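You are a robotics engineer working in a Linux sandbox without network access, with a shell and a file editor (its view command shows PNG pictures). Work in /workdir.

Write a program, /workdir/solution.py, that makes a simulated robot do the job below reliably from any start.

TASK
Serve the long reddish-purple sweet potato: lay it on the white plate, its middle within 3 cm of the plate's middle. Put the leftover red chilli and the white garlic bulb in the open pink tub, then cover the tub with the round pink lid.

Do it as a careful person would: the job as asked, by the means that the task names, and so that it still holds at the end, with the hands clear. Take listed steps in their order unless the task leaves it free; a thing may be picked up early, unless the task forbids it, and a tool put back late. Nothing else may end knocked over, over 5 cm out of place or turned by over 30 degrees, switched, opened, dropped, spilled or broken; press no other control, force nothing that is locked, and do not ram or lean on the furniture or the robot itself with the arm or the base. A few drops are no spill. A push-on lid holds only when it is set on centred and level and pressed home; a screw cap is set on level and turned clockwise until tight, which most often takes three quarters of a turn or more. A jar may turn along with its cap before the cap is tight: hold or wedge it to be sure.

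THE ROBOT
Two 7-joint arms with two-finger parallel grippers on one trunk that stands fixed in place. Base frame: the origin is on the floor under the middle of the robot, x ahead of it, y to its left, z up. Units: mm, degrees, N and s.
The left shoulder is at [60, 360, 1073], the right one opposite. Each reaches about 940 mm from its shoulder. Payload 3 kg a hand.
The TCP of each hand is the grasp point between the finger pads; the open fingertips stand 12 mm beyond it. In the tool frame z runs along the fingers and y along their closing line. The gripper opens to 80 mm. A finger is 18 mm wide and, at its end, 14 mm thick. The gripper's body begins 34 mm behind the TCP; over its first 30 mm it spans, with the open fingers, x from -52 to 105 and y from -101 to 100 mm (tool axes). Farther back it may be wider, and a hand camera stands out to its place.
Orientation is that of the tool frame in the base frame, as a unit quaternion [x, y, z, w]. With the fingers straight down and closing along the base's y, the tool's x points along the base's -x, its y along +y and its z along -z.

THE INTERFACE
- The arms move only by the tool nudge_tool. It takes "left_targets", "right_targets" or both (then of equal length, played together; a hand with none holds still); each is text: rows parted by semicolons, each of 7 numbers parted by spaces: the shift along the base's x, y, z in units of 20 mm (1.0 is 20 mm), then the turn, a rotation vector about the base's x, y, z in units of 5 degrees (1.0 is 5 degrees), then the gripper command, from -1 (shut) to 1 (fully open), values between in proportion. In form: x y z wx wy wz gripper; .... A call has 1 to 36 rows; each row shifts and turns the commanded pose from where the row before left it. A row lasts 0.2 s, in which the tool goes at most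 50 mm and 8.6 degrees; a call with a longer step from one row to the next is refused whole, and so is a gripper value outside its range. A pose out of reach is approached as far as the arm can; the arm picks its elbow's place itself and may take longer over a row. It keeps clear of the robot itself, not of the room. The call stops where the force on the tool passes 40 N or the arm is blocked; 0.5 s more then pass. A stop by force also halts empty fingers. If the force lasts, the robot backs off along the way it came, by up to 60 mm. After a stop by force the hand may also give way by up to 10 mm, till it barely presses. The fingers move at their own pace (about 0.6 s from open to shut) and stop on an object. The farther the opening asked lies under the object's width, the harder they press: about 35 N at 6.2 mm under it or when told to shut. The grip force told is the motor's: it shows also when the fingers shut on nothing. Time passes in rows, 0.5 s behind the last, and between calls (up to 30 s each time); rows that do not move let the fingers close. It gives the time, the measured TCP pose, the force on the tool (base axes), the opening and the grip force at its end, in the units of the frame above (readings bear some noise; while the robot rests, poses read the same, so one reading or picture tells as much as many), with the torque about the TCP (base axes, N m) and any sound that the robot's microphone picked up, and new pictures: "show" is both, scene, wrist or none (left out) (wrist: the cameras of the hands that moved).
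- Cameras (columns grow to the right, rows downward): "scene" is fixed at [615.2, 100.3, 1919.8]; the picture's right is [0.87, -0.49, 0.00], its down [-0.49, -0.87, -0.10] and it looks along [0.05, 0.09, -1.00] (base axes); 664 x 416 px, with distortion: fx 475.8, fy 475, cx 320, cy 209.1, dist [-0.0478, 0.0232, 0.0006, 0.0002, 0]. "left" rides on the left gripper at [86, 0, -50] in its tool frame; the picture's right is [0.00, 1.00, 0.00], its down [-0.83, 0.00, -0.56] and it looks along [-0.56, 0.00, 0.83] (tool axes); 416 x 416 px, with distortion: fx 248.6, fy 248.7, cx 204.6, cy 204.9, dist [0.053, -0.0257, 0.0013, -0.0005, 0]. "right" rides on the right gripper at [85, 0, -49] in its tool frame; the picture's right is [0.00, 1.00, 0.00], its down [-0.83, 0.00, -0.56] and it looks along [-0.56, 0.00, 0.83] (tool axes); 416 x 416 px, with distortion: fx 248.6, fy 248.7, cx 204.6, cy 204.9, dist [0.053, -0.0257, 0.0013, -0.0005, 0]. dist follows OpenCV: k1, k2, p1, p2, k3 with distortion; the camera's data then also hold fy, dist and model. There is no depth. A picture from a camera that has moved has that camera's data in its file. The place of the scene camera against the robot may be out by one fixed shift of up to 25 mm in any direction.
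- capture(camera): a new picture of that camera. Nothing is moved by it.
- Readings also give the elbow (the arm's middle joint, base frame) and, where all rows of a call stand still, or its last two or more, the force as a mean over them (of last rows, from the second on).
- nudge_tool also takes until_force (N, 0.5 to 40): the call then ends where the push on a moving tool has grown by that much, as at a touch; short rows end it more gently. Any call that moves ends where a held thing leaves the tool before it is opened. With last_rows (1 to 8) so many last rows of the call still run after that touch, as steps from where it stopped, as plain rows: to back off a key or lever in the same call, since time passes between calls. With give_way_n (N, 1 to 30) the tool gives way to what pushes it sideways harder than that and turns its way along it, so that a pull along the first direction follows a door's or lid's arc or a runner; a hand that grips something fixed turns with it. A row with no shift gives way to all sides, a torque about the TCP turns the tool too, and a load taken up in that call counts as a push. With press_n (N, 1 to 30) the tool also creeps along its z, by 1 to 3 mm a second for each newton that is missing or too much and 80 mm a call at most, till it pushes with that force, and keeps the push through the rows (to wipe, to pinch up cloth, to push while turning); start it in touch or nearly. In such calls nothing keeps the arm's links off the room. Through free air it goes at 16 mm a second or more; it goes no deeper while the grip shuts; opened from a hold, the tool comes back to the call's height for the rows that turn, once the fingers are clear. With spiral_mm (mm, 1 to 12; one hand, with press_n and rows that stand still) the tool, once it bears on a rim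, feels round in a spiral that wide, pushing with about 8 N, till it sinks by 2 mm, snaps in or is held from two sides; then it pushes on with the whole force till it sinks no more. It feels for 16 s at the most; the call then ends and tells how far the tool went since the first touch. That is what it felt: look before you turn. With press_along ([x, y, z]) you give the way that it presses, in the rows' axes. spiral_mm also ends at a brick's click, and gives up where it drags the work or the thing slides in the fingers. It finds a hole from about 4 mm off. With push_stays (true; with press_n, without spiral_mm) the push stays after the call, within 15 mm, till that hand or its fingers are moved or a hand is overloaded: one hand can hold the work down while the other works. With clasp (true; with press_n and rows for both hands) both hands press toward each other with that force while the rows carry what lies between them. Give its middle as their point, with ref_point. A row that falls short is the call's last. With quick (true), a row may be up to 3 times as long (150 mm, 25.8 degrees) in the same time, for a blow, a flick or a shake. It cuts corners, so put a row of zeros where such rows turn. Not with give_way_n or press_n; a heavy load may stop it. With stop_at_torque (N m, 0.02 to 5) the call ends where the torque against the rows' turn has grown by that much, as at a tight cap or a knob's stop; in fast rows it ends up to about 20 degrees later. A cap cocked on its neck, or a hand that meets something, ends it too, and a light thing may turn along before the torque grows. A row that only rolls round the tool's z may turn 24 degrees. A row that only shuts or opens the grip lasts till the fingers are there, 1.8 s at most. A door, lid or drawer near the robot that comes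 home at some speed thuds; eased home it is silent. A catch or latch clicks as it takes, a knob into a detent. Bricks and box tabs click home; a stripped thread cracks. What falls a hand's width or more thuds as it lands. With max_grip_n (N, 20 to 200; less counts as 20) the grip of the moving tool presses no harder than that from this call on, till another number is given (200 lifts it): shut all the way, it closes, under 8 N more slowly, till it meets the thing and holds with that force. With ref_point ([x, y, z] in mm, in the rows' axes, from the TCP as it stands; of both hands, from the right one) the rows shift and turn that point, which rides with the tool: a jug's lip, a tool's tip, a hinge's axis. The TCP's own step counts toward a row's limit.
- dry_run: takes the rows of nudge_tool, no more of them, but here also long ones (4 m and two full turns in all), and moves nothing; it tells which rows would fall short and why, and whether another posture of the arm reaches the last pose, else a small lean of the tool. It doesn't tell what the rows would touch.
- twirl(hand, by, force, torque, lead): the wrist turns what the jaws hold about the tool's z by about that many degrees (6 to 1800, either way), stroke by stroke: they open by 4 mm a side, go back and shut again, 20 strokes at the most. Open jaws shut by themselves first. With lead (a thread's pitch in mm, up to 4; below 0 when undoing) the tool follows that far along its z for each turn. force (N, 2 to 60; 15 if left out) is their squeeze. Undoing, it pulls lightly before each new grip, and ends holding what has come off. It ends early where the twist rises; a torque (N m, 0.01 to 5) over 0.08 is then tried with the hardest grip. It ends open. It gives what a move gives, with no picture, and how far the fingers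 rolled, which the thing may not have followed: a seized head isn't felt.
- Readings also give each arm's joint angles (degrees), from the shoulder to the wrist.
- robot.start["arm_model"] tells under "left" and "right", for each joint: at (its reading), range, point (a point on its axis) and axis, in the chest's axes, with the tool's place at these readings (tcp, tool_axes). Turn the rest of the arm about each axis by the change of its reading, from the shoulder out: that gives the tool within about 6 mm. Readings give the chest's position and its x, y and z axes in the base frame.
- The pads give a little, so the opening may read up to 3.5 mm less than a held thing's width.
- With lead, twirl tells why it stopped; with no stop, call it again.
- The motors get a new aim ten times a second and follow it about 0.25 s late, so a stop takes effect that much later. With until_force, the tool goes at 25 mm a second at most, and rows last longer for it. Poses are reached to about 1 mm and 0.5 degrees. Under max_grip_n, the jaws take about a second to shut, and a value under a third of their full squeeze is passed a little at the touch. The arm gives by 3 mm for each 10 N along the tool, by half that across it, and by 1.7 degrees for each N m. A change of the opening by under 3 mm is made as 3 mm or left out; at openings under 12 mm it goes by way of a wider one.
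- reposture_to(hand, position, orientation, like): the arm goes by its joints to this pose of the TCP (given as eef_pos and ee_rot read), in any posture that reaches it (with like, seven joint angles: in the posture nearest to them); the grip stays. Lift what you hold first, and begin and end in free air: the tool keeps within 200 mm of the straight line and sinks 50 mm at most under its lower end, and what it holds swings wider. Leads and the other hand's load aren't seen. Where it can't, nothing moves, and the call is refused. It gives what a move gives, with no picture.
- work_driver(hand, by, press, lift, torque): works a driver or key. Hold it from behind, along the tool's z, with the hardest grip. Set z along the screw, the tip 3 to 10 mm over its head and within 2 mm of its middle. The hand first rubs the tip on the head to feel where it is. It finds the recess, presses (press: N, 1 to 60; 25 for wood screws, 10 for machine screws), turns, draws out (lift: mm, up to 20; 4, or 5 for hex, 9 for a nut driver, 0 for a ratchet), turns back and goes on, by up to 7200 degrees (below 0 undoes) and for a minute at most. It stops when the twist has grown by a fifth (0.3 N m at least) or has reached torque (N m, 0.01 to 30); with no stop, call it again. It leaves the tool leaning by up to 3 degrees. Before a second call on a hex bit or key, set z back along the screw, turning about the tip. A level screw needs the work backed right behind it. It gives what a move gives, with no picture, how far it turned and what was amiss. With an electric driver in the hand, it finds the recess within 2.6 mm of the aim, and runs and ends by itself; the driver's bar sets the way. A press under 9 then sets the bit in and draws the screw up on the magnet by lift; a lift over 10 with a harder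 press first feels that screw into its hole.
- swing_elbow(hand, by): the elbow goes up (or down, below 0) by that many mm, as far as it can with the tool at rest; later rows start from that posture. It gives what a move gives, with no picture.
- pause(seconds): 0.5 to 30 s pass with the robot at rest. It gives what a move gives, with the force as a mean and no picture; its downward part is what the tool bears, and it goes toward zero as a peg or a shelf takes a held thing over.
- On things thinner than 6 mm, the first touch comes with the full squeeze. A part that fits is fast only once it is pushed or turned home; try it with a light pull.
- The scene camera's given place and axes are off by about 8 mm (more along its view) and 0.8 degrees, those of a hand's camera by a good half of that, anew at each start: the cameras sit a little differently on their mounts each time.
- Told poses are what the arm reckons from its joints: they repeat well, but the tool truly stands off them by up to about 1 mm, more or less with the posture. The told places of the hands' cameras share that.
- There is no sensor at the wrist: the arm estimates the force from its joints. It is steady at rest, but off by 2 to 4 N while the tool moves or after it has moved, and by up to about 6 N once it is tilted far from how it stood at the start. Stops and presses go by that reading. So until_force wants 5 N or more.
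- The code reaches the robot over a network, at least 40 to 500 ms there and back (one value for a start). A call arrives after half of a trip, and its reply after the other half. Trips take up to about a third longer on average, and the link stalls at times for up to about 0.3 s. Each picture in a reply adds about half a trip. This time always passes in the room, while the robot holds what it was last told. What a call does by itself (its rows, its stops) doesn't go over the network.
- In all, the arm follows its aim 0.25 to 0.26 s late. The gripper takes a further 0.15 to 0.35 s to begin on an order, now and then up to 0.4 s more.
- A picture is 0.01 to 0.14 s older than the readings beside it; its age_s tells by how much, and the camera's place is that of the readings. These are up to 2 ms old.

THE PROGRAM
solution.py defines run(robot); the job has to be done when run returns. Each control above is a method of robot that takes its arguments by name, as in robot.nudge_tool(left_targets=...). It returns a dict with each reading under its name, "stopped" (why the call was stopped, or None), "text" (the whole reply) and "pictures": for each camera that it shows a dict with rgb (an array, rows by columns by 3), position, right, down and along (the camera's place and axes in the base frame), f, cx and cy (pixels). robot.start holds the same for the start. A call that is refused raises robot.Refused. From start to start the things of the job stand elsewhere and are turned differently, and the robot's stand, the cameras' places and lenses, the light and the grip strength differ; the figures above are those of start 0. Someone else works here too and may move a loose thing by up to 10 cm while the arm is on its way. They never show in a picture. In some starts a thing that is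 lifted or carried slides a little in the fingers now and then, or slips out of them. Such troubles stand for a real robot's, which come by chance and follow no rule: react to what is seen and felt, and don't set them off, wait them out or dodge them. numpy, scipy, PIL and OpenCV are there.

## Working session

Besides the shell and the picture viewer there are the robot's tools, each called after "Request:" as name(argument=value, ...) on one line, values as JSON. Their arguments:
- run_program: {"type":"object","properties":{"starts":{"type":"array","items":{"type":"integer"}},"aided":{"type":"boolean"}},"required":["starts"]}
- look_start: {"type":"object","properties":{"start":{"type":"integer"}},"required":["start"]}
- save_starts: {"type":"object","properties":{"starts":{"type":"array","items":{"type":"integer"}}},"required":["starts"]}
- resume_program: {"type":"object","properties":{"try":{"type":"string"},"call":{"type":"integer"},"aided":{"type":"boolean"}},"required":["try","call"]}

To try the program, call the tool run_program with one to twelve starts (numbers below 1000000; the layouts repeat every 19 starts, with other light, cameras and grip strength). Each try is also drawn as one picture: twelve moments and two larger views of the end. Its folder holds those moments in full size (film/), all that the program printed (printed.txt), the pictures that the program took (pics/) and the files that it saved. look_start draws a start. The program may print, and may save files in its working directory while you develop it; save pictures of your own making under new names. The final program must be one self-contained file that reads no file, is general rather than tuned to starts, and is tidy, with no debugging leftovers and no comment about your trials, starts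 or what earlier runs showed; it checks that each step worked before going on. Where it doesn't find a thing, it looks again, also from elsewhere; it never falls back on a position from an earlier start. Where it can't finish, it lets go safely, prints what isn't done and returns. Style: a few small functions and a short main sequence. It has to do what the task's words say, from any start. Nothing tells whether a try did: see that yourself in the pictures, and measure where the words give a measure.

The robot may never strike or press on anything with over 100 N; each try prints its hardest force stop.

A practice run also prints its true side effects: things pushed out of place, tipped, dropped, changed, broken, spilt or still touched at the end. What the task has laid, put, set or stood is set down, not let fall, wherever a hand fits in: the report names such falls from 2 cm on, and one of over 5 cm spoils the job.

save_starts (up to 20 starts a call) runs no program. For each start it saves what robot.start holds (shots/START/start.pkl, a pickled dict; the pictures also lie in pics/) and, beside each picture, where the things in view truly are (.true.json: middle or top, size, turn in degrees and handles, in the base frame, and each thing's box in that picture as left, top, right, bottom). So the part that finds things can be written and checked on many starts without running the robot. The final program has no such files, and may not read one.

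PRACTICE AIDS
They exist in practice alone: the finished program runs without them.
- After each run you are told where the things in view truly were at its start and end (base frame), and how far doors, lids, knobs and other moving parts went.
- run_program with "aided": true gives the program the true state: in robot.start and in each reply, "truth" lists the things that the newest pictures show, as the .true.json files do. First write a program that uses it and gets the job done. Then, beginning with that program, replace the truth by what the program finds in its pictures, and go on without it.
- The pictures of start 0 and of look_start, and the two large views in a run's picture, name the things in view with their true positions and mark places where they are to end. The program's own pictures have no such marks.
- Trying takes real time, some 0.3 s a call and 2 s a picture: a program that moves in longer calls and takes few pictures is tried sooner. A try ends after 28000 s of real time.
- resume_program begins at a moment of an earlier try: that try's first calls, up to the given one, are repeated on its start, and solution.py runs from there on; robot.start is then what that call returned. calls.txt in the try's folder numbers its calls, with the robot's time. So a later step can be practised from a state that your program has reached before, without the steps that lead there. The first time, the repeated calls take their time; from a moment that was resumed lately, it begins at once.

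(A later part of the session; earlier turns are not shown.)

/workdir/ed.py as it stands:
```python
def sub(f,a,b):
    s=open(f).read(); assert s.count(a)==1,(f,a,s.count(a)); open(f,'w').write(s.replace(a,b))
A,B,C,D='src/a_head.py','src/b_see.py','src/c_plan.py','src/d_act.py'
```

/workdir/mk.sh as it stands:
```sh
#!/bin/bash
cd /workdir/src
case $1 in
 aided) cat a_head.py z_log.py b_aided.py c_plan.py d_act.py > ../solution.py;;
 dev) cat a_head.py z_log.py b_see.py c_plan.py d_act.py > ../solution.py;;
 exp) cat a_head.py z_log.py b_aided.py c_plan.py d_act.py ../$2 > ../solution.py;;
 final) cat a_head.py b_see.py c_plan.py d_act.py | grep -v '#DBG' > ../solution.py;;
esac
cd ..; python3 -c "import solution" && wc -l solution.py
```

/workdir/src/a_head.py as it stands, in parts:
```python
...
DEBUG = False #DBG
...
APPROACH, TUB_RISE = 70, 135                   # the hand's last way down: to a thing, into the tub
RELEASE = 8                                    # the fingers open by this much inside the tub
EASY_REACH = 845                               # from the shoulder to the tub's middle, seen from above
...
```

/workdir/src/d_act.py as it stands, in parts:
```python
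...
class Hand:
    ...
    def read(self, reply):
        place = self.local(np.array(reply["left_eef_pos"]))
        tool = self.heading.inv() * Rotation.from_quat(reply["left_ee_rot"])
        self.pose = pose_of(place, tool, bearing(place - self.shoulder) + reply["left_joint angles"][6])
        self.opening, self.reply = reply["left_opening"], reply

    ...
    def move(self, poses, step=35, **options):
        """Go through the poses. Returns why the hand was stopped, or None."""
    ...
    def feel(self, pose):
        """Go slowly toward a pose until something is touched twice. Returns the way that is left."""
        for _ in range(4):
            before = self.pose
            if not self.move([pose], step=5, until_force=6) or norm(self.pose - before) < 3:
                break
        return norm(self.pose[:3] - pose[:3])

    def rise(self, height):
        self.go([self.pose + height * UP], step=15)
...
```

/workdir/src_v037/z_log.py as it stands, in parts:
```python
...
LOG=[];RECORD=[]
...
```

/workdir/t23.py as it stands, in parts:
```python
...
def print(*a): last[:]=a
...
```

Request:
resume_program(try="037_start147", call=123)

```text
start 147: the program ran to its end; ended at 265 s after 1 calls; force stops 0; side effects: chilli was let fall 3 cm into its place; picture: runs/042_start147/film.png
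truly, at the start (base frame, mm): sweet potato middle [613.0, 498.0, 880.0], turned 1.0 degrees; plate middle [560.0, 180.0, 871.0], turned -90.0 degrees; chilli middle [522.0, 410.0, 867.0], turned 87.0 degrees; washing tub middle [780.0, 155.0, 923.0], turned -90.0 degrees; garlic middle [724.0, 503.0, 882.0], turned 1.0 degrees; tub lid middle [860.0, 365.0, 882.0], turned -90.0 degrees
truly, at the end (base frame, mm): sweet potato middle [558.0, 180.0, 884.0], turned 13.0 degrees; plate middle [560.0, 180.0, 871.0], turned -90.0 degrees; chilli middle [826.0, 134.0, 871.0], turned -98.0 degrees; washing tub middle [782.0, 155.0, 923.0], turned -90.0 degrees; garlic middle [724.0, 503.0, 882.0], turned 1.0 degrees; tub lid middle [860.0, 365.0, 882.0], turned -90.0 degrees; chopping board middle [825.0, 9.0, 1090.0], turned 180.0 degrees; mug middle [650.0, 363.0, 910.0], turned 60.0 degrees; fridge freezer door middle [508.0, -468.0, 1265.0], turned to 0.0 degrees (shut 0.0, open 112.0); kitchen roll middle [1048.0, 183.0, 1110.0], turned -90.0 degrees; sieve middle [826.0, 475.0, 1182.0], turned -90.0 degrees; soy sauce bottle middle [1072.0, 50.0, 1125.0], turned -125.0 degrees
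truly, parts that move: fridge freezer door turns from 0 (shut) to 112 (open) degrees: 0 at the start, 0 to 0 on the way, 0 at the end; right sink door turns from 0 (shut) to 95 (open) degrees: 0 at the start, 0 to 0 on the way, 0 at the end; corner cupboard door turns from 0 (shut) to 95 (open) degrees: 0 at the start, 0 to 0 on the way, 0 at the end
None {'eef_pos': [724.8, 162.8, 1096.9], 'ee_rot': [0.808, 0.513, 0.196, 0.213], 'contact_force': [0.8, 2.1, -2.7], 'opening': 5.9, 'grasp_force': 0.0, 'joint angles': [-4.4, 11.9, 21.5, 112.8, -11.9, 22.8, -90.2], 'elbow': [202.0, 341.0, 1366.0], 'hand out of reach, approached as far as the arm can': 'row 1'}
```

Request:
resume_program(try="037_start144", call=78)

```text
start 144: the program ran to its end; ended at 159 s after 1 calls; force stops 1, the hardest at 69 N; side effects: chilli was let fall 3 cm into its place; picture: runs/043_start144/film.png
truly, at the start (base frame, mm): sweet potato middle [552.0, 482.0, 880.0], turned 1.0 degrees; plate middle [560.0, 180.0, 871.0], turned -90.0 degrees; chilli middle [521.0, 350.0, 867.0], turned 39.0 degrees; washing tub middle [780.0, 155.0, 923.0], turned -90.0 degrees; garlic middle [655.0, 495.0, 882.0], turned -22.0 degrees; tub lid middle [860.0, 365.0, 882.0], turned -90.0 degrees; mug middle [650.0, 363.0, 910.0], turned 60.0 degrees; sieve middle [827.0, 475.0, 1182.0], turned -90.0 degrees
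truly, at the end (base frame, mm): sweet potato middle [561.0, 178.0, 884.0], turned 19.0 degrees; plate middle [560.0, 180.0, 871.0], turned -90.0 degrees; chilli middle [834.0, 146.0, 871.0], turned 81.0 degrees; washing tub middle [783.0, 156.0, 923.0], turned -90.0 degrees; garlic middle [655.0, 495.0, 882.0], turned -22.0 degrees; tub lid middle [860.0, 365.0, 882.0], turned -90.0 degrees; mug middle [650.0, 363.0, 910.0], turned 60.0 degrees; sieve middle [827.0, 475.0, 1182.0], turned -90.0 degrees; fridge freezer door middle [508.0, -468.0, 1265.0], turned to 0.0 degrees (shut 0.0, open 112.0); soup bowl middle [690.0, 750.0, 714.0], turned -64.0 degrees; dish soap bottle middle [1075.0, 527.0, 1087.0], turned -90.0 degrees
truly, parts that move: fridge freezer door turns from 0 (shut) to 112 (open) degrees: 0 at the start, 0 to 0 on the way, 0 at the end; right sink door turns from 0 (shut) to 95 (open) degrees: 0 at the start, 0 to 0 on the way, 0 at the end; corner cupboard door turns from 0 (shut) to 95 (open) degrees: 0 at the start, 0 to 0 on the way, 0 at the end
None {'eef_pos': [653.8, 490.5, 951.0], 'ee_rot': [0.859, 0.511, 0.002, 0.001], 'contact_force': [-0.3, -0.2, -1.2], 'opening': 73.1, 'grasp_force': 0.0, 'joint angles': [-25.7, 18.5, 14.0, 113.2, -5.8, 48.8, -127.1], 'elbow': [227.0, 417.9, 1347.0], 'hand out of reach, approached as far as the arm can': 'row 1'}
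```

```bash
cd /workdir && python3 - <<'E'
for r in ('147',):
    L=[l.split() for l in open(f'/workdir/runs/037_start{r}/calls.txt') if l[0].isdigit()][120:]
    print(r,' '.join((f"\n{b[0]}@{b[1]} C" if b[3]=='capture' else f"{b[3][0]}{float(b[1])-float(a[1]):.1f}") for a,b in zip(L,L[1:])))
E
grep -h " swing .*stopped" runs/0[23]*/log.txt | cut -c1-250 | head -5; grep -c "" runs/041_start144/log.txt
```

```text
147 n3.0 s1.7 n2.8 s1.2 n2.0 
127@270.6 C n3.5 n6.3 s1.2 
131@281.9 C n2.0 n3.9 n1.8 n1.5 n6.2 s1.1 n2.7 s1.1 n2.6 s1.1 n2.9 s1.1 
144@310.2 C n1.2 n6.8 n1.6 n1.3 n1.8 n3.7 n2.9 s1.1 n2.8 s1.1 n3.1 s1.1 n2.6 s1.2 n2.0 
160@344.9 C n3.5 n4.8 s1.2 n3.2 s1.1 n3.2 s1.2 
168@363.4 C n1.3 n3.8 n1.8 n1.5 n7.3 s1.1 n1.0 n3.1 n1.5 n1.0 n2.0 n1.8 n5.2 s1.1 n3.1 s1.1 n2.8 s1.2 n1.8 
188@407.2 C n2.9 s1.1 
191@411.5 C
223
```

Request:
resume_program(try="037_start144", call=56)

```text
start 144: the program ran to its end; ended at 115 s after 1 calls; force stops 1, the hardest at 69 N; side effects: veg is still touched; picture: runs/044_start144/film.png
truly, at the start (base frame, mm): sweet potato middle [552.0, 482.0, 880.0], turned 1.0 degrees; plate middle [560.0, 180.0, 871.0], turned -90.0 degrees; chilli middle [521.0, 350.0, 867.0], turned 39.0 degrees; washing tub middle [780.0, 155.0, 923.0], turned -90.0 degrees; garlic middle [655.0, 495.0, 882.0], turned -22.0 degrees; tub lid middle [860.0, 365.0, 882.0], turned -90.0 degrees; mug middle [650.0, 363.0, 910.0], turned 60.0 degrees; sieve middle [827.0, 475.0, 1182.0], turned -90.0 degrees
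truly, at the end (base frame, mm): sweet potato middle [561.0, 178.0, 884.0], turned 19.0 degrees; plate middle [560.0, 180.0, 871.0], turned -90.0 degrees; chilli middle [830.0, 154.0, 1031.0], turned 76.0 degrees; washing tub middle [780.0, 155.0, 923.0], turned -90.0 degrees; garlic middle [655.0, 495.0, 882.0], turned -22.0 degrees; tub lid middle [860.0, 365.0, 882.0], turned -90.0 degrees; chopping board middle [825.0, 9.0, 1090.0], turned 180.0 degrees; kitchen roll middle [1048.0, 182.0, 1110.0], turned -90.0 degrees; soy sauce bottle middle [1072.0, 50.0, 1125.0], turned -125.0 degrees; mug middle [650.0, 363.0, 910.0], turned 60.0 degrees; fridge freezer door middle [508.0, -468.0, 1265.0], turned to 0.0 degrees (shut 0.0, open 112.0); sieve middle [827.0, 475.0, 1182.0], turned -90.0 degrees
truly, parts that move: fridge freezer door turns from 0 (shut) to 112 (open) degrees: 0 at the start, 0 to 0 on the way, 0 at the end; right sink door turns from 0 (shut) to 95 (open) degrees: 0 at the start, 0 to 0 on the way, 0 at the end; corner cupboard door turns from 0 (shut) to 95 (open) degrees: 0 at the start, 0 to 0 on the way, 0 at the end
None {'eef_pos': [822.2, 131.3, 1056.8], 'ee_rot': [0.724, -0.627, 0.28, -0.064], 'contact_force': [0.3, -0.2, -1.4], 'opening': 13.6, 'grasp_force': 14.8, 'joint angles': [9.5, 31.6, 8.1, 87.9, 6.0, 28.1, 108.9], 'elbow': [290.0, 309.9, 1299.0], 'hand out of reach, approached as far as the arm can': 'row 1'}
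```

Request:
resume_program(try="037_start144", call=49)

```text
start 144: the program ran to its end; ended at 100 s after 1 calls; force stops 1, the hardest at 69 N; side effects: none; picture: runs/045_start144/film.png
truly, at the start (base frame, mm): sweet potato middle [552.0, 482.0, 880.0], turned 1.0 degrees; plate middle [560.0, 180.0, 871.0], turned -90.0 degrees; chilli middle [521.0, 350.0, 867.0], turned 39.0 degrees; washing tub middle [780.0, 155.0, 923.0], turned -90.0 degrees; garlic middle [655.0, 495.0, 882.0], turned -22.0 degrees; tub lid middle [860.0, 365.0, 882.0], turned -90.0 degrees; mug middle [650.0, 363.0, 910.0], turned 60.0 degrees; sieve middle [827.0, 475.0, 1182.0], turned -90.0 degrees
truly, at the end (base frame, mm): sweet potato middle [561.0, 178.0, 884.0], turned 19.0 degrees; plate middle [560.0, 180.0, 871.0], turned -90.0 degrees; chilli middle [521.0, 350.0, 867.0], turned 39.0 degrees; washing tub middle [780.0, 155.0, 923.0], turned -90.0 degrees; garlic middle [655.0, 495.0, 882.0], turned -22.0 degrees; tub lid middle [860.0, 365.0, 882.0], turned -90.0 degrees; mug middle [650.0, 363.0, 910.0], turned 60.0 degrees; fridge freezer door middle [508.0, -468.0, 1265.0], turned to 0.0 degrees (shut 0.0, open 112.0); corner cupboard door middle [467.0, 218.0, 509.0], turned to 0.0 degrees (shut 0.0, open 95.0)
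truly, parts that move: fridge freezer door turns from 0 (shut) to 112 (open) degrees: 0 at the start, 0 to 0 on the way, 0 at the end; right sink door turns from 0 (shut) to 95 (open) degrees: 0 at the start, 0 to 0 on the way, 0 at the end; corner cupboard door turns from 0 (shut) to 95 (open) degrees: 0 at the start, 0 to 0 on the way, 0 at the end
stopped in row 15 (left hand): the force on the tool passed its limit at 69 N (the readings are from after the stop); the commanded pose is now the measured one {'eef_pos': [493.6, 330.2, 874.5], 'ee_rot': [-0.293, 0.948, 0.037, 0.122], 'contact_force': [2.8, -1.5, 0.8], 'opening': 40.0, 'grasp_force': 0.0, 'joint angles': [-43.5, 2.4, 44.1, 154.4, -40.8, 15.2, 73.4], 'elbow': [152.0, 367.9, 1386.0], "joints allow a turn about the tool's z of": [300.0, -40.0]}
```

Request:
resume_program(try="037_start147", call=146)

```text
start 147: the program ran to its end; ended at 319 s after 1 calls; force stops 0; side effects: veg is still touched; pink tub is still touched; chilli was let fall 3 cm into its place; picture: runs/046_start147/film.png
truly, at the start (base frame, mm): sweet potato middle [613.0, 498.0, 880.0], turned 1.0 degrees; plate middle [560.0, 180.0, 871.0], turned -90.0 degrees; chilli middle [522.0, 410.0, 867.0], turned 87.0 degrees; washing tub middle [780.0, 155.0, 923.0], turned -90.0 degrees; garlic middle [724.0, 503.0, 882.0], turned 1.0 degrees; tub lid middle [860.0, 365.0, 882.0], turned -90.0 degrees
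truly, at the end (base frame, mm): sweet potato middle [558.0, 180.0, 884.0], turned 13.0 degrees; plate middle [560.0, 180.0, 871.0], turned -90.0 degrees; chilli middle [825.0, 135.0, 872.0], turned -98.0 degrees; washing tub middle [781.0, 156.0, 923.0], turned -90.0 degrees; tub lid middle [860.0, 365.0, 882.0], turned -90.0 degrees; chopping board middle [825.0, 9.0, 1090.0], turned 180.0 degrees; mug middle [650.0, 363.0, 910.0], turned 60.0 degrees; kitchen roll middle [1048.0, 183.0, 1110.0], turned -90.0 degrees; soy sauce bottle middle [1072.0, 50.0, 1125.0], turned -125.0 degrees; fridge freezer door middle [508.0, -468.0, 1265.0], turned to 0.0 degrees (shut 0.0, open 112.0); sieve middle [826.0, 475.0, 1182.0], turned -90.0 degrees
truly, parts that move: fridge freezer door turns from 0 (shut) to 112 (open) degrees: 0 at the start, 0 to 0 on the way, 0 at the end
stopped in row 28 (left hand): the force on the tool changed by as much as was asked; the commanded pose now lies on the row's line, as far along as the tool got {'eef_pos': [828.8, 156.0, 917.2], 'ee_rot': [-0.654, 0.707, -0.23, 0.144], 'contact_force': [0.6, -0.2, -1.3], 'opening': 50.0, 'grasp_force': 20.8, 'joint angles': [24.4, 43.5, -10.4, 89.6, 18.5, 16.6, 88.1], 'elbow': [318.0, 259.0, 1247.0], "joints allow a turn about the tool's z of": [340.0, -50.0]}
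```

Request:
resume_program(try="037_start147", call=147)

```text
start 147: the program ran to its end; ended at 320 s after 1 calls; force stops 0; side effects: veg is still touched; pink tub is still touched; chilli was let fall 3 cm into its place; picture: runs/047_start147/film.png
truly, at the start (base frame, mm): sweet potato middle [613.0, 498.0, 880.0], turned 1.0 degrees; plate middle [560.0, 180.0, 871.0], turned -90.0 degrees; chilli middle [522.0, 410.0, 867.0], turned 87.0 degrees; washing tub middle [780.0, 155.0, 923.0], turned -90.0 degrees; garlic middle [724.0, 503.0, 882.0], turned 1.0 degrees; tub lid middle [860.0, 365.0, 882.0], turned -90.0 degrees
truly, at the end (base frame, mm): sweet potato middle [558.0, 180.0, 884.0], turned 13.0 degrees; plate middle [560.0, 180.0, 871.0], turned -90.0 degrees; chilli middle [824.0, 135.0, 871.0], turned -99.0 degrees; washing tub middle [780.0, 157.0, 923.0], turned -91.0 degrees; garlic middle [829.0, 154.0, 918.0], turned -125.0 degrees; tub lid middle [860.0, 365.0, 882.0], turned -90.0 degrees; chopping board middle [825.0, 9.0, 1090.0], turned 180.0 degrees; mug middle [650.0, 363.0, 910.0], turned 60.0 degrees; kitchen roll middle [1048.0, 183.0, 1110.0], turned -90.0 degrees; soy sauce bottle middle [1072.0, 50.0, 1125.0], turned -125.0 degrees; fridge freezer door middle [508.0, -468.0, 1265.0], turned to 0.0 degrees (shut 0.0, open 112.0); sieve middle [826.0, 475.0, 1182.0], turned -90.0 degrees
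truly, parts that move: fridge freezer door turns from 0 (shut) to 112 (open) degrees: 0 at the start, 0 to 0 on the way, 0 at the end
None {'eef_pos': [828.2, 155.1, 916.3], 'ee_rot': [-0.654, 0.706, -0.233, 0.142], 'contact_force': [-0.8, 0.4, 4.5], 'opening': 49.8, 'grasp_force': 20.7, 'joint angles': [24.1, 43.5, -9.9, 89.7, 18.8, 16.4, 87.9], 'elbow': [318.0, 260.0, 1246.0], "joints allow a turn about the tool's z of": [340.0, -50.0]}
```

```bash
cd /workdir && cat > e83.py <<'E'
exec(open('ed.py').read())
sub(D,'''        """Go slowly toward a pose until something is touched twice. Returns the way that is left."""
        for _ in range(4):
            before = self.pose
            if not self.move([pose], step=5, until_force=6) or norm(self.pose - before) < 3:
                break
''','''        """Go slowly toward a pose until something is touched twice. Returns the way that is left."""
        for _ in range(4):
            before = self.pose
            near = pose + (before - pose) * CREEP / max(norm(before - pose), CREEP)
            stopped = self.move(np.linspace(near, pose, 12), step=5, until_force=6)
            if not stopped or norm(self.pose - before) < 3:
                break
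''')
sub(A,'''RELEASE = 8 ''','''CREEP = 20                                     # the last of that way is gone slowest, for a soft touch
RELEASE = 8 ''')
E
python3 e83.py && ./mk.sh dev
```

```text
1083 solution.py
```

```bash
cd /workdir && cat > solution.py <<'E'
def run(robot):
    r=robot.start;print(r['stopped'],r['left_eef_pos'],r['left_contact_force'])
E
```

```text
(no output)
```

Request:
resume_program(try="037_start147", call=176)

```text
start 147: the program ran to its end; ended at 385 s after 0 calls; force stops 0; side effects: pink lid is still touched; chilli was let fall 3 cm into its place; picture: runs/048_start147/film.png
truly, at the start (base frame, mm): sweet potato middle [613.0, 498.0, 880.0], turned 1.0 degrees; plate middle [560.0, 180.0, 871.0], turned -90.0 degrees; chilli middle [522.0, 410.0, 867.0], turned 87.0 degrees; washing tub middle [780.0, 155.0, 923.0], turned -90.0 degrees; garlic middle [724.0, 503.0, 882.0], turned 1.0 degrees; tub lid middle [860.0, 365.0, 882.0], turned -90.0 degrees
truly, at the end (base frame, mm): sweet potato middle [558.0, 180.0, 884.0], turned 13.0 degrees; plate middle [560.0, 180.0, 871.0], turned -90.0 degrees; chilli middle [787.0, 136.0, 871.0], turned -106.0 degrees; washing tub middle [783.0, 158.0, 923.0], turned -92.0 degrees; garlic middle [830.0, 151.0, 886.0], turned -117.0 degrees; tub lid middle [782.0, 158.0, 1007.0], turned -113.0 degrees; chopping board middle [825.0, 9.0, 1090.0], turned -180.0 degrees; mug middle [650.0, 363.0, 910.0], turned 60.0 degrees; kitchen roll middle [1048.0, 183.0, 1110.0], turned -90.0 degrees; soy sauce bottle middle [1072.0, 50.0, 1125.0], turned -125.0 degrees; fridge freezer door middle [508.0, -468.0, 1265.0], turned to 0.0 degrees (shut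 0.0, open 112.0); sieve middle [826.0, 475.0, 1182.0], turned -90.0 degrees
truly, parts that move: fridge freezer door turns from 0 (shut) to 112 (open) degrees: 0 at the start, 0 to 0 on the way, 0 at the end
stopped in row 12 (left hand): the force on the tool changed by as much as was asked; the commanded pose now lies on the row's line, as far along as the tool got [782.9, 157.7, 1025.0] [0.3, 1.2, -0.7]
```

Request:
resume_program(try="037_start147", call=177)

```text
start 147: the program ran to its end; ended at 386 s after 0 calls; force stops 0; side effects: pink lid is still touched; chilli was let fall 3 cm into its place; picture: runs/049_start147/film.png
truly, at the start (base frame, mm): sweet potato middle [613.0, 498.0, 880.0], turned 1.0 degrees; plate middle [560.0, 180.0, 871.0], turned -90.0 degrees; chilli middle [522.0, 410.0, 867.0], turned 87.0 degrees; washing tub middle [780.0, 155.0, 923.0], turned -90.0 degrees; garlic middle [724.0, 503.0, 882.0], turned 1.0 degrees; tub lid middle [860.0, 365.0, 882.0], turned -90.0 degrees
truly, at the end (base frame, mm): sweet potato middle [558.0, 180.0, 884.0], turned 13.0 degrees; plate middle [560.0, 180.0, 871.0], turned -90.0 degrees; tub lid middle [782.0, 158.0, 1007.0], turned -113.0 degrees; chopping board middle [825.0, 9.0, 1090.0], turned -180.0 degrees; mug middle [650.0, 363.0, 910.0], turned 60.0 degrees; kitchen roll middle [1048.0, 183.0, 1110.0], turned -90.0 degrees; soy sauce bottle middle [1072.0, 50.0, 1125.0], turned -125.0 degrees; fridge freezer door middle [508.0, -468.0, 1265.0], turned to 0.0 degrees (shut 0.0, open 112.0); sieve middle [826.0, 475.0, 1182.0], turned -90.0 degrees
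truly, parts that move: fridge freezer door turns from 0 (shut) to 112 (open) degrees: 0 at the start, 0 to 0 on the way, 0 at the end
stopped in row 3 (left hand): the force on the tool changed by as much as was asked; the commanded pose now lies on the row's line, as far along as the tool got [782.4, 157.5, 1024.4] [1.3, 1.0, -0.3]
```

Request:
resume_program(try="037_start147", call=182)

```text
start 147: the program ran to its end; ended at 398 s after 0 calls; force stops 0; side effects: chilli was let fall 3 cm into its place; picture: runs/050_start147/film.png
truly, at the start (base frame, mm): sweet potato middle [613.0, 498.0, 880.0], turned 1.0 degrees; plate middle [560.0, 180.0, 871.0], turned -90.0 degrees; chilli middle [522.0, 410.0, 867.0], turned 87.0 degrees; washing tub middle [780.0, 155.0, 923.0], turned -90.0 degrees; garlic middle [724.0, 503.0, 882.0], turned 1.0 degrees; tub lid middle [860.0, 365.0, 882.0], turned -90.0 degrees
truly, at the end (base frame, mm): sweet potato middle [558.0, 180.0, 884.0], turned 13.0 degrees; plate middle [560.0, 180.0, 871.0], turned -90.0 degrees; tub lid middle [782.0, 158.0, 1008.0], turned -113.0 degrees; chopping board middle [825.0, 9.0, 1090.0], turned -180.0 degrees; mug middle [650.0, 363.0, 910.0], turned 60.0 degrees; sieve middle [826.0, 475.0, 1182.0], turned -90.0 degrees; fridge freezer door middle [508.0, -468.0, 1265.0], turned to 0.0 degrees (shut 0.0, open 112.0); kitchen roll middle [1048.0, 183.0, 1110.0], turned -90.0 degrees; soy sauce bottle middle [1072.0, 50.0, 1125.0], turned -125.0 degrees
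truly, parts that move: fridge freezer door turns from 0 (shut) to 112 (open) degrees: 0 at the start, 0 to 0 on the way, 0 at the end
None [698.3, 192.7, 1121.1] [0.6, 2.3, -0.8]
```

Request:
resume_program(try="037_start147", call=190)

```text
start 147: the program ran to its end; ended at 412 s after 0 calls; force stops 0; side effects: chilli was let fall 3 cm into its place; picture: runs/051_start147/film.png
truly, at the start (base frame, mm): sweet potato middle [613.0, 498.0, 880.0], turned 1.0 degrees; plate middle [560.0, 180.0, 871.0], turned -90.0 degrees; chilli middle [522.0, 410.0, 867.0], turned 87.0 degrees; washing tub middle [780.0, 155.0, 923.0], turned -90.0 degrees; garlic middle [724.0, 503.0, 882.0], turned 1.0 degrees; tub lid middle [860.0, 365.0, 882.0], turned -90.0 degrees
truly, at the end (base frame, mm): sweet potato middle [558.0, 180.0, 884.0], turned 13.0 degrees; plate middle [560.0, 180.0, 871.0], turned -90.0 degrees; washing tub middle [783.0, 158.0, 923.0], turned -92.0 degrees; tub lid middle [782.0, 158.0, 1008.0], turned -113.0 degrees; mug middle [650.0, 363.0, 910.0], turned 60.0 degrees; fridge freezer door middle [508.0, -468.0, 1265.0], turned to 0.0 degrees (shut 0.0, open 112.0); chopping board middle [825.0, 9.0, 1090.0], turned -180.0 degrees; sieve middle [826.0, 475.0, 1182.0], turned -90.0 degrees
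truly, parts that move: fridge freezer door turns from 0 (shut) to 112 (open) degrees: 0 at the start, 0 to 0 on the way, 0 at the end
None [477.5, 204.0, 1114.3] [0.7, 2.8, -1.0]
```

```bash
cd /workdir && rm -rf src_v052 && cp -r src src_v052 && ./mk.sh final && cp solution.py final_v052.py && awk 'length>108' solution.py | wc -l; grep -c "DBG\|DEBUG\|LOG\|pickle" solution.py; python3 -c "import ast;ast.parse(open('solution.py').read())"
```

```text
1053 solution.py
0
0
```

Request:
run_program(starts=[163,166,167,150,151,152,153,154,155,156])

```text
start 163: the program ran to its end; ended at 327 s after 132 calls; force stops 0; side effects: garlic was let fall 3 cm into its place; picture: runs/052_start163/film.png
truly, at the start (base frame, mm): sweet potato middle [552.0, 483.0, 880.0], turned 1.0 degrees; plate middle [560.0, 180.0, 871.0], turned -90.0 degrees; chilli middle [521.0, 350.0, 867.0], turned 39.0 degrees; washing tub middle [780.0, 155.0, 923.0], turned -90.0 degrees; garlic middle [655.0, 495.0, 882.0], turned -22.0 degrees; tub lid middle [860.0, 365.0, 882.0], turned -90.0 degrees
truly, at the end (base frame, mm): sweet potato middle [559.0, 181.0, 884.0], turned 15.0 degrees; plate middle [560.0, 180.0, 871.0], turned -90.0 degrees; washing tub middle [784.0, 158.0, 923.0], turned -91.0 degrees; tub lid middle [782.0, 155.0, 1008.0], turned -102.0 degrees; mug middle [650.0, 363.0, 910.0], turned 60.0 degrees; fridge freezer door middle [508.0, -468.0, 1265.0], turned to 0.0 degrees (shut 0.0, open 112.0); chopping board middle [825.0, 9.0, 1090.0], turned 180.0 degrees; sieve middle [826.0, 475.0, 1182.0], turned -90.0 degrees
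truly, parts that move: fridge freezer door turns from 0 (shut) to 112 (open) degrees: 0 at the start, 0 to 0 on the way, 0 at the end; right sink door turns from 0 (shut) to 95 (open) degrees: 0 at the start, 0 to 0 on the way, 0 at the end; corner cupboard door turns from 0 (shut) to 95 (open) degrees: 0 at the start, 0 to 0 on the way, 0 at the end

start 166: the program ran to its end; ended at 256 s after 126 calls; force stops 0; side effects: garlic was let fall 3 cm into its place; picture: runs/052_start166/film.png
truly, at the start (base frame, mm): sweet potato middle [613.0, 497.0, 880.0], turned 1.0 degrees; plate middle [560.0, 180.0, 871.0], turned -90.0 degrees; chilli middle [522.0, 409.0, 867.0], turned 87.0 degrees; washing tub middle [780.0, 155.0, 923.0], turned -90.0 degrees; garlic middle [725.0, 503.0, 882.0], turned 1.0 degrees; tub lid middle [860.0, 365.0, 882.0], turned -90.0 degrees; sieve middle [827.0, 475.0, 1182.0], turned -90.0 degrees; mug middle [650.0, 363.0, 910.0], turned 60.0 degrees
truly, at the end (base frame, mm): sweet potato middle [560.0, 180.0, 884.0], turned 8.0 degrees; plate middle [560.0, 180.0, 871.0], turned -90.0 degrees; washing tub middle [786.0, 158.0, 923.0], turned -90.0 degrees; tub lid middle [783.0, 157.0, 1008.0], turned -114.0 degrees; mug middle [650.0, 363.0, 910.0], turned 60.0 degrees; fridge freezer door middle [508.0, -468.0, 1265.0], turned to 0.0 degrees (shut 0.0, open 112.0); chopping board middle [825.0, 9.0, 1090.0], turned 180.0 degrees; sieve middle [827.0, 475.0, 1182.0], turned -90.0 degrees
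truly, parts that move: fridge freezer door turns from 0 (shut) to 112 (open) degrees: 0 at the start, 0 to 0 on the way, 0 at the end; right sink door turns from 0 (shut) to 95 (open) degrees: 0 at the start, 0 to 0 on the way, 0 at the end; corner cupboard door turns from 0 (shut) to 95 (open) degrees: 0 at the start, 0 to 0 on the way, 0 at the end

start 167: the program ran to its end; ended at 250 s after 117 calls; force stops 0; side effects: chilli was let fall 4 cm into its place; picture: runs/052_start167/film.png
truly, at the start (base frame, mm): sweet potato middle [187.0, 756.0, 880.0], turned 46.0 degrees; plate middle [410.0, 523.0, 871.0], turned -45.0 degrees; chilli middle [186.0, 659.0, 867.0], turned 51.0 degrees; washing tub middle [583.0, 661.0, 923.0], turned -45.0 degrees; garlic middle [298.0, 868.0, 882.0], turned 46.0 degrees; tub lid middle [491.0, 866.0, 882.0], turned -45.0 degrees; fridge freezer door middle [832.0, 29.0, 1265.0], turned to 0.0 degrees (shut 0.0, open 112.0); sieve middle [390.0, 920.0, 1182.0], turned -45.0 degrees; mug middle [344.0, 717.0, 910.0], turned 105.0 degrees
truly, at the end (base frame, mm): sweet potato middle [410.0, 523.0, 884.0], turned 61.0 degrees; plate middle [410.0, 523.0, 871.0], turned -45.0 degrees; washing tub middle [581.0, 661.0, 923.0], turned -45.0 degrees; tub lid middle [581.0, 661.0, 1008.0], turned -69.0 degrees; mug middle [344.0, 717.0, 910.0], turned 105.0 degrees; chopping board middle [718.0, 590.0, 1090.0], turned -135.0 degrees; sieve middle [390.0, 920.0, 1182.0], turned -45.0 degrees
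truly, parts that move: fridge freezer door turns from 0 (shut) to 112 (open) degrees: 0 at the start, 0 to 0 on the way, 0 at the end; right sink door turns from 0 (shut) to 95 (open) degrees: 0 at the start, 0 to 0 on the way, 0 at the end; corner cupboard door turns from 0 (shut) to 95 (open) degrees: 0 at the start, 0 to 0 on the way, 0 at the end

start 150: the program ran to its end; ended at 288 s after 138 calls; force stops 0; side effects: none; picture: runs/052_start150/film.png
truly, at the start (base frame, mm): sweet potato middle [587.0, 374.0, 880.0], turned 1.0 degrees; plate middle [610.0, 80.0, 871.0], turned -90.0 degrees; chilli middle [548.0, 226.0, 867.0], turned 23.0 degrees; washing tub middle [830.0, 55.0, 923.0], turned -90.0 degrees; garlic middle [716.0, 372.0, 882.0], turned -176.0 degrees; tub lid middle [910.0, 265.0, 882.0], turned -90.0 degrees; sieve middle [876.0, 375.0, 1182.0], turned -90.0 degrees; mug middle [700.0, 263.0, 910.0], turned 60.0 degrees
truly, at the end (base frame, mm): sweet potato middle [611.0, 81.0, 884.0], turned 17.0 degrees; plate middle [610.0, 80.0, 871.0], turned -90.0 degrees; washing tub middle [834.0, 57.0, 923.0], turned -91.0 degrees; tub lid middle [834.0, 57.0, 1008.0], turned -126.0 degrees; mug middle [700.0, 263.0, 910.0], turned 60.0 degrees; chopping board middle [875.0, -91.0, 1090.0], turned -180.0 degrees; fridge freezer door middle [558.0, -568.0, 1265.0], turned to 0.0 degrees (shut 0.0, open 112.0); sieve middle [876.0, 375.0, 1182.0], turned -90.0 degrees
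truly, parts that move: fridge freezer door turns from 0 (shut) to 112 (open) degrees: 0 at the start, 0 to 0 on the way, 0 at the end; right sink door turns from 0 (shut) to 95 (open) degrees: 0 at the start, 0 to 0 on the way, 0 at the end; corner cupboard door turns from 0 (shut) to 95 (open) degrees: 0 at the start, 0 to 0 on the way, 0 at the end

start 151: the program ran to its end; ended at 349 s after 142 calls; force stops 0; side effects: garlic was let fall 3 cm into its place; picture: runs/052_start151/film.png
truly, at the start (base frame, mm): sweet potato middle [684.0, 389.0, 880.0], turned 1.0 degrees; plate middle [660.0, 80.0, 871.0], turned -90.0 degrees; chilli middle [610.0, 294.0, 867.0], turned 78.0 degrees; washing tub middle [880.0, 55.0, 923.0], turned -90.0 degrees; garlic middle [824.0, 403.0, 882.0], turned 1.0 degrees; tub lid middle [960.0, 265.0, 882.0], turned -90.0 degrees
truly, at the end (base frame, mm): sweet potato middle [658.0, 80.0, 884.0], turned 14.0 degrees; plate middle [660.0, 80.0, 871.0], turned -90.0 degrees; washing tub middle [858.0, 73.0, 923.0], turned -90.0 degrees; tub lid middle [860.0, 72.0, 1008.0], turned -96.0 degrees; mug middle [750.0, 263.0, 910.0], turned 60.0 degrees; chopping board middle [925.0, -91.0, 1090.0], turned -180.0 degrees; sieve middle [926.0, 375.0, 1182.0], turned -90.0 degrees
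truly, parts that move: right sink door turns from 0 (shut) to 95 (open) degrees: 0 at the start, 0 to 0 on the way, 0 at the end; corner cupboard door turns from 0 (shut) to 95 (open) degrees: 0 at the start, 0 to 0 on the way, 0 at the end

start 152: the program ran to its end; ended at 459 s after 260 calls; force stops 0; side effects: pink tub was pushed out of place; pink tub is still touched; picture: runs/052_start152/film.png
truly, at the start (base frame, mm): sweet potato middle [593.0, 380.0, 880.0], turned 1.0 degrees; plate middle [651.0, 63.0, 871.0], turned -97.0 degrees; chilli middle [578.0, 252.0, 867.0], turned 104.0 degrees; washing tub middle [880.0, 55.0, 923.0], turned -90.0 degrees; garlic middle [780.0, 385.0, 882.0], turned 17.0 degrees; tub lid middle [960.0, 265.0, 882.0], turned -90.0 degrees; sieve middle [926.0, 375.0, 1182.0], turned -90.0 degrees; mug middle [750.0, 263.0, 910.0], turned 60.0 degrees
truly, at the end (base frame, mm): sweet potato middle [650.0, 64.0, 884.0], turned 14.0 degrees; plate middle [651.0, 63.0, 871.0], turned -97.0 degrees; chilli middle [692.0, 205.0, 1130.0], turned 18.0 degrees; washing tub middle [716.0, 172.0, 1198.0], turned 48.0 degrees; garlic middle [745.0, 197.0, 1142.0], turned 154.0 degrees; tub lid middle [960.0, 265.0, 882.0], turned -90.0 degrees; sieve middle [926.0, 375.0, 1182.0], turned -90.0 degrees; mug middle [750.0, 263.0, 910.0], turned 60.0 degrees; chopping board middle [925.0, -91.0, 1090.0], turned -180.0 degrees
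truly, parts that move: right sink door turns from 0 (shut) to 95 (open) degrees: 0 at the start, 0 to 0 on the way, 0 at the end; corner cupboard door turns from 0 (shut) to 95 (open) degrees: 0 at the start, 0 to 0 on the way, 0 at the end
Trying again: the garlic is not to be seen.
Trying again: the garlic is not to be seen.
Trying again: the garlic is not to be seen.
Trying again: the garlic is not to be seen.
Trying again: the garlic is not to be seen.
Stopped because the garlic is not to be seen. Not done: garlic to tub, lid to tub.

start 153: the program ran to its end; ended at 385 s after 172 calls; force stops 0; side effects: chilli was let fall 3 cm into its place; picture: runs/052_start153/film.png
truly, at the start (base frame, mm): sweet potato middle [636.0, 387.0, 880.0], turned 1.0 degrees; plate middle [660.0, 80.0, 871.0], turned -90.0 degrees; chilli middle [589.0, 257.0, 867.0], turned 63.0 degrees; washing tub middle [880.0, 55.0, 923.0], turned -90.0 degrees; garlic middle [783.0, 396.0, 882.0], turned -133.0 degrees; tub lid middle [960.0, 265.0, 882.0], turned -90.0 degrees; mug middle [750.0, 263.0, 910.0], turned 60.0 degrees
truly, at the end (base frame, mm): sweet potato middle [661.0, 81.0, 884.0], turned 18.0 degrees; plate middle [660.0, 80.0, 871.0], turned -90.0 degrees; washing tub middle [857.0, 70.0, 923.0], turned -90.0 degrees; tub lid middle [859.0, 70.0, 1008.0], turned -94.0 degrees; mug middle [750.0, 263.0, 910.0], turned 60.0 degrees; chopping board middle [925.0, -91.0, 1090.0], turned -180.0 degrees; sieve middle [926.0, 375.0, 1182.0], turned -90.0 degrees
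truly, parts that move: right sink door turns from 0 (shut) to 95 (open) degrees: 0 at the start, 0 to 0 on the way, 0 at the end; corner cupboard door turns from 0 (shut) to 95 (open) degrees: 0 at the start, 0 to 0 on the way, 0 at the end
Trying again: the hand did not get where it was to go (stopped in row 3 (left hand): the held thing left the tool; the commanded pose is now the measured one).
Trying again: the chilli has slipped out of the hand.

start 154: the program ran to its end; ended at 338 s after 142 calls; force stops 0; side effects: chilli was let fall 3 cm into its place; picture: runs/052_start154/film.png
truly, at the start (base frame, mm): sweet potato middle [685.0, 401.0, 880.0], turned 1.0 degrees; plate middle [660.0, 80.0, 871.0], turned -90.0 degrees; chilli middle [593.0, 244.0, 867.0], turned 5.0 degrees; washing tub middle [880.0, 55.0, 923.0], turned -90.0 degrees; garlic middle [825.0, 403.0, 882.0], turned 1.0 degrees; tub lid middle [960.0, 265.0, 882.0], turned -90.0 degrees; mug middle [750.0, 263.0, 910.0], turned 60.0 degrees
truly, at the end (base frame, mm): sweet potato middle [661.0, 81.0, 884.0], turned 17.0 degrees; plate middle [660.0, 80.0, 871.0], turned -90.0 degrees; washing tub middle [860.0, 75.0, 923.0], turned -90.0 degrees; tub lid middle [861.0, 75.0, 1008.0], turned -92.0 degrees; mug middle [750.0, 263.0, 910.0], turned 60.0 degrees; chopping board middle [925.0, -91.0, 1090.0], turned 180.0 degrees; sieve middle [927.0, 375.0, 1182.0], turned -90.0 degrees
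truly, parts that move: right sink door turns from 0 (shut) to 95 (open) degrees: 0 at the start, 0 to 0 on the way, 0 at the end; corner cupboard door turns from 0 (shut) to 95 (open) degrees: 0 at the start, 0 to 0 on the way, 0 at the end

start 155: the program ran to its end; ended at 360 s after 154 calls; force stops 0; side effects: chilli was let fall 4 cm into its place; picture: runs/052_start155/film.png
truly, at the start (base frame, mm): sweet potato middle [642.0, 401.0, 880.0], turned 1.0 degrees; plate middle [639.0, 69.0, 871.0], turned 96.0 degrees; chilli middle [609.0, 280.0, 867.0], turned 104.0 degrees; washing tub middle [880.0, 55.0, 923.0], turned -90.0 degrees; garlic middle [824.0, 403.0, 882.0], turned 1.0 degrees; tub lid middle [960.0, 265.0, 882.0], turned -90.0 degrees
truly, at the end (base frame, mm): sweet potato middle [638.0, 69.0, 884.0], turned 5.0 degrees; plate middle [639.0, 69.0, 871.0], turned 96.0 degrees; washing tub middle [853.0, 72.0, 923.0], turned -91.0 degrees; tub lid middle [853.0, 71.0, 1008.0], turned -94.0 degrees; mug middle [750.0, 263.0, 910.0], turned 60.0 degrees; chopping board middle [925.0, -91.0, 1090.0], turned -180.0 degrees
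truly, parts that move: right sink door turns from 0 (shut) to 95 (open) degrees: 0 at the start, 0 to 0 on the way, 0 at the end; corner cupboard door turns from 0 (shut) to 95 (open) degrees: 0 at the start, 0 to 0 on the way, 0 at the end

start 156: the program ran to its end; ended at 300 s after 146 calls; force stops 0; side effects: garlic was let fall 3 cm into its place; picture: runs/052_start156/film.png
truly, at the start (base frame, mm): sweet potato middle [585.0, 373.0, 880.0], turned 1.0 degrees; plate middle [560.0, 80.0, 871.0], turned -90.0 degrees; chilli middle [502.0, 287.0, 867.0], turned -90.0 degrees; washing tub middle [780.0, 55.0, 923.0], turned -90.0 degrees; garlic middle [725.0, 403.0, 882.0], turned 1.0 degrees; tub lid middle [860.0, 265.0, 882.0], turned -90.0 degrees; sieve middle [827.0, 375.0, 1182.0], turned -90.0 degrees
truly, at the end (base frame, mm): sweet potato middle [557.0, 77.0, 884.0], turned 9.0 degrees; plate middle [560.0, 80.0, 871.0], turned -90.0 degrees; washing tub middle [771.0, 55.0, 923.0], turned -83.0 degrees; tub lid middle [775.0, 54.0, 1008.0], turned -126.0 degrees; mug middle [650.0, 263.0, 910.0], turned 60.0 degrees; fridge freezer door middle [508.0, -568.0, 1265.0], turned to 0.0 degrees (shut 0.0, open 112.0); chopping board middle [825.0, -91.0, 1090.0], turned 180.0 degrees; sieve middle [827.0, 375.0, 1182.0], turned -90.0 degrees
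truly, parts that move: right sink door turns from 0 (shut) to 95 (open) degrees: 0 at the start, 0 to 0 on the way, 0 at the end; corner cupboard door turns from 0 (shut) to 95 (open) degrees: 0 at the start, 0 to 0 on the way, 0 at the end; fridge freezer door turns from 0 (shut) to 112 (open) degrees: 0 at the start, 0 to 0 on the way, 0 at the end
```

```bash
cd /workdir && ls runs/052_start152/film | tr '\n' ' '; python3 - <<'E'
L=[l.split() for l in open('/workdir/runs/052_start152/calls.txt') if l[0].isdigit()][55:125]
print(' '.join((f"\n{b[0]}@{b[1]} C" if b[3]=='capture' else f"{b[3][0]}{float(b[1])-float(a[1]):.1f}") for a,b in zip(L,L[1:])))
E
ls runs/052_start152/pics | grep png | sed -n 12,26p | tr '\n' ' '
```

```text
00_0s.png 01_23s.png 02_59s.png 03_91s.png 04_121s.png 05_154s.png 06_194s.png 07_242s.png 08_297s.png 09_351s.png 10_409s.png 11_459s.png n1.8 s1.0 n1.9 
60@124.7 C n4.4 n2.7 s1.0 n2.5 s1.1 
66@136.6 C n1.1 n5.0 n2.5 n1.6 n5.7 s1.0 n2.6 s1.0 n2.7 s1.4 
77@161.4 C n1.1 n7.7 n1.8 n2.1 n1.7 n3.6 n3.0 s1.0 n2.7 s1.1 n2.9 s1.4 n2.9 s1.0 n2.2 
93@197.8 C n3.3 n3.7 s1.0 n1.9 s1.1 
99@209.0 C n1.1 n4.9 n2.4 n1.3 n6.4 s1.1 n3.6 s1.0 
108@231.0 C n1.9 n7.7 n1.7 n1.8 n1.7 n3.6 n1.9 s1.1 n6.1 
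118@258.7 C n2.7 s1.0 
121@262.6 C n2.4 s1.0 
124@266.2 C n2.5
048_left.png 053_left.png 058_left.png 063_left.png 074_left.png 082_left.png 095_left.png 115_left.png 122_left.png 133_left.png 145_left.png 148_left.png 151_left.png 157_left.png 162_left.png 
```

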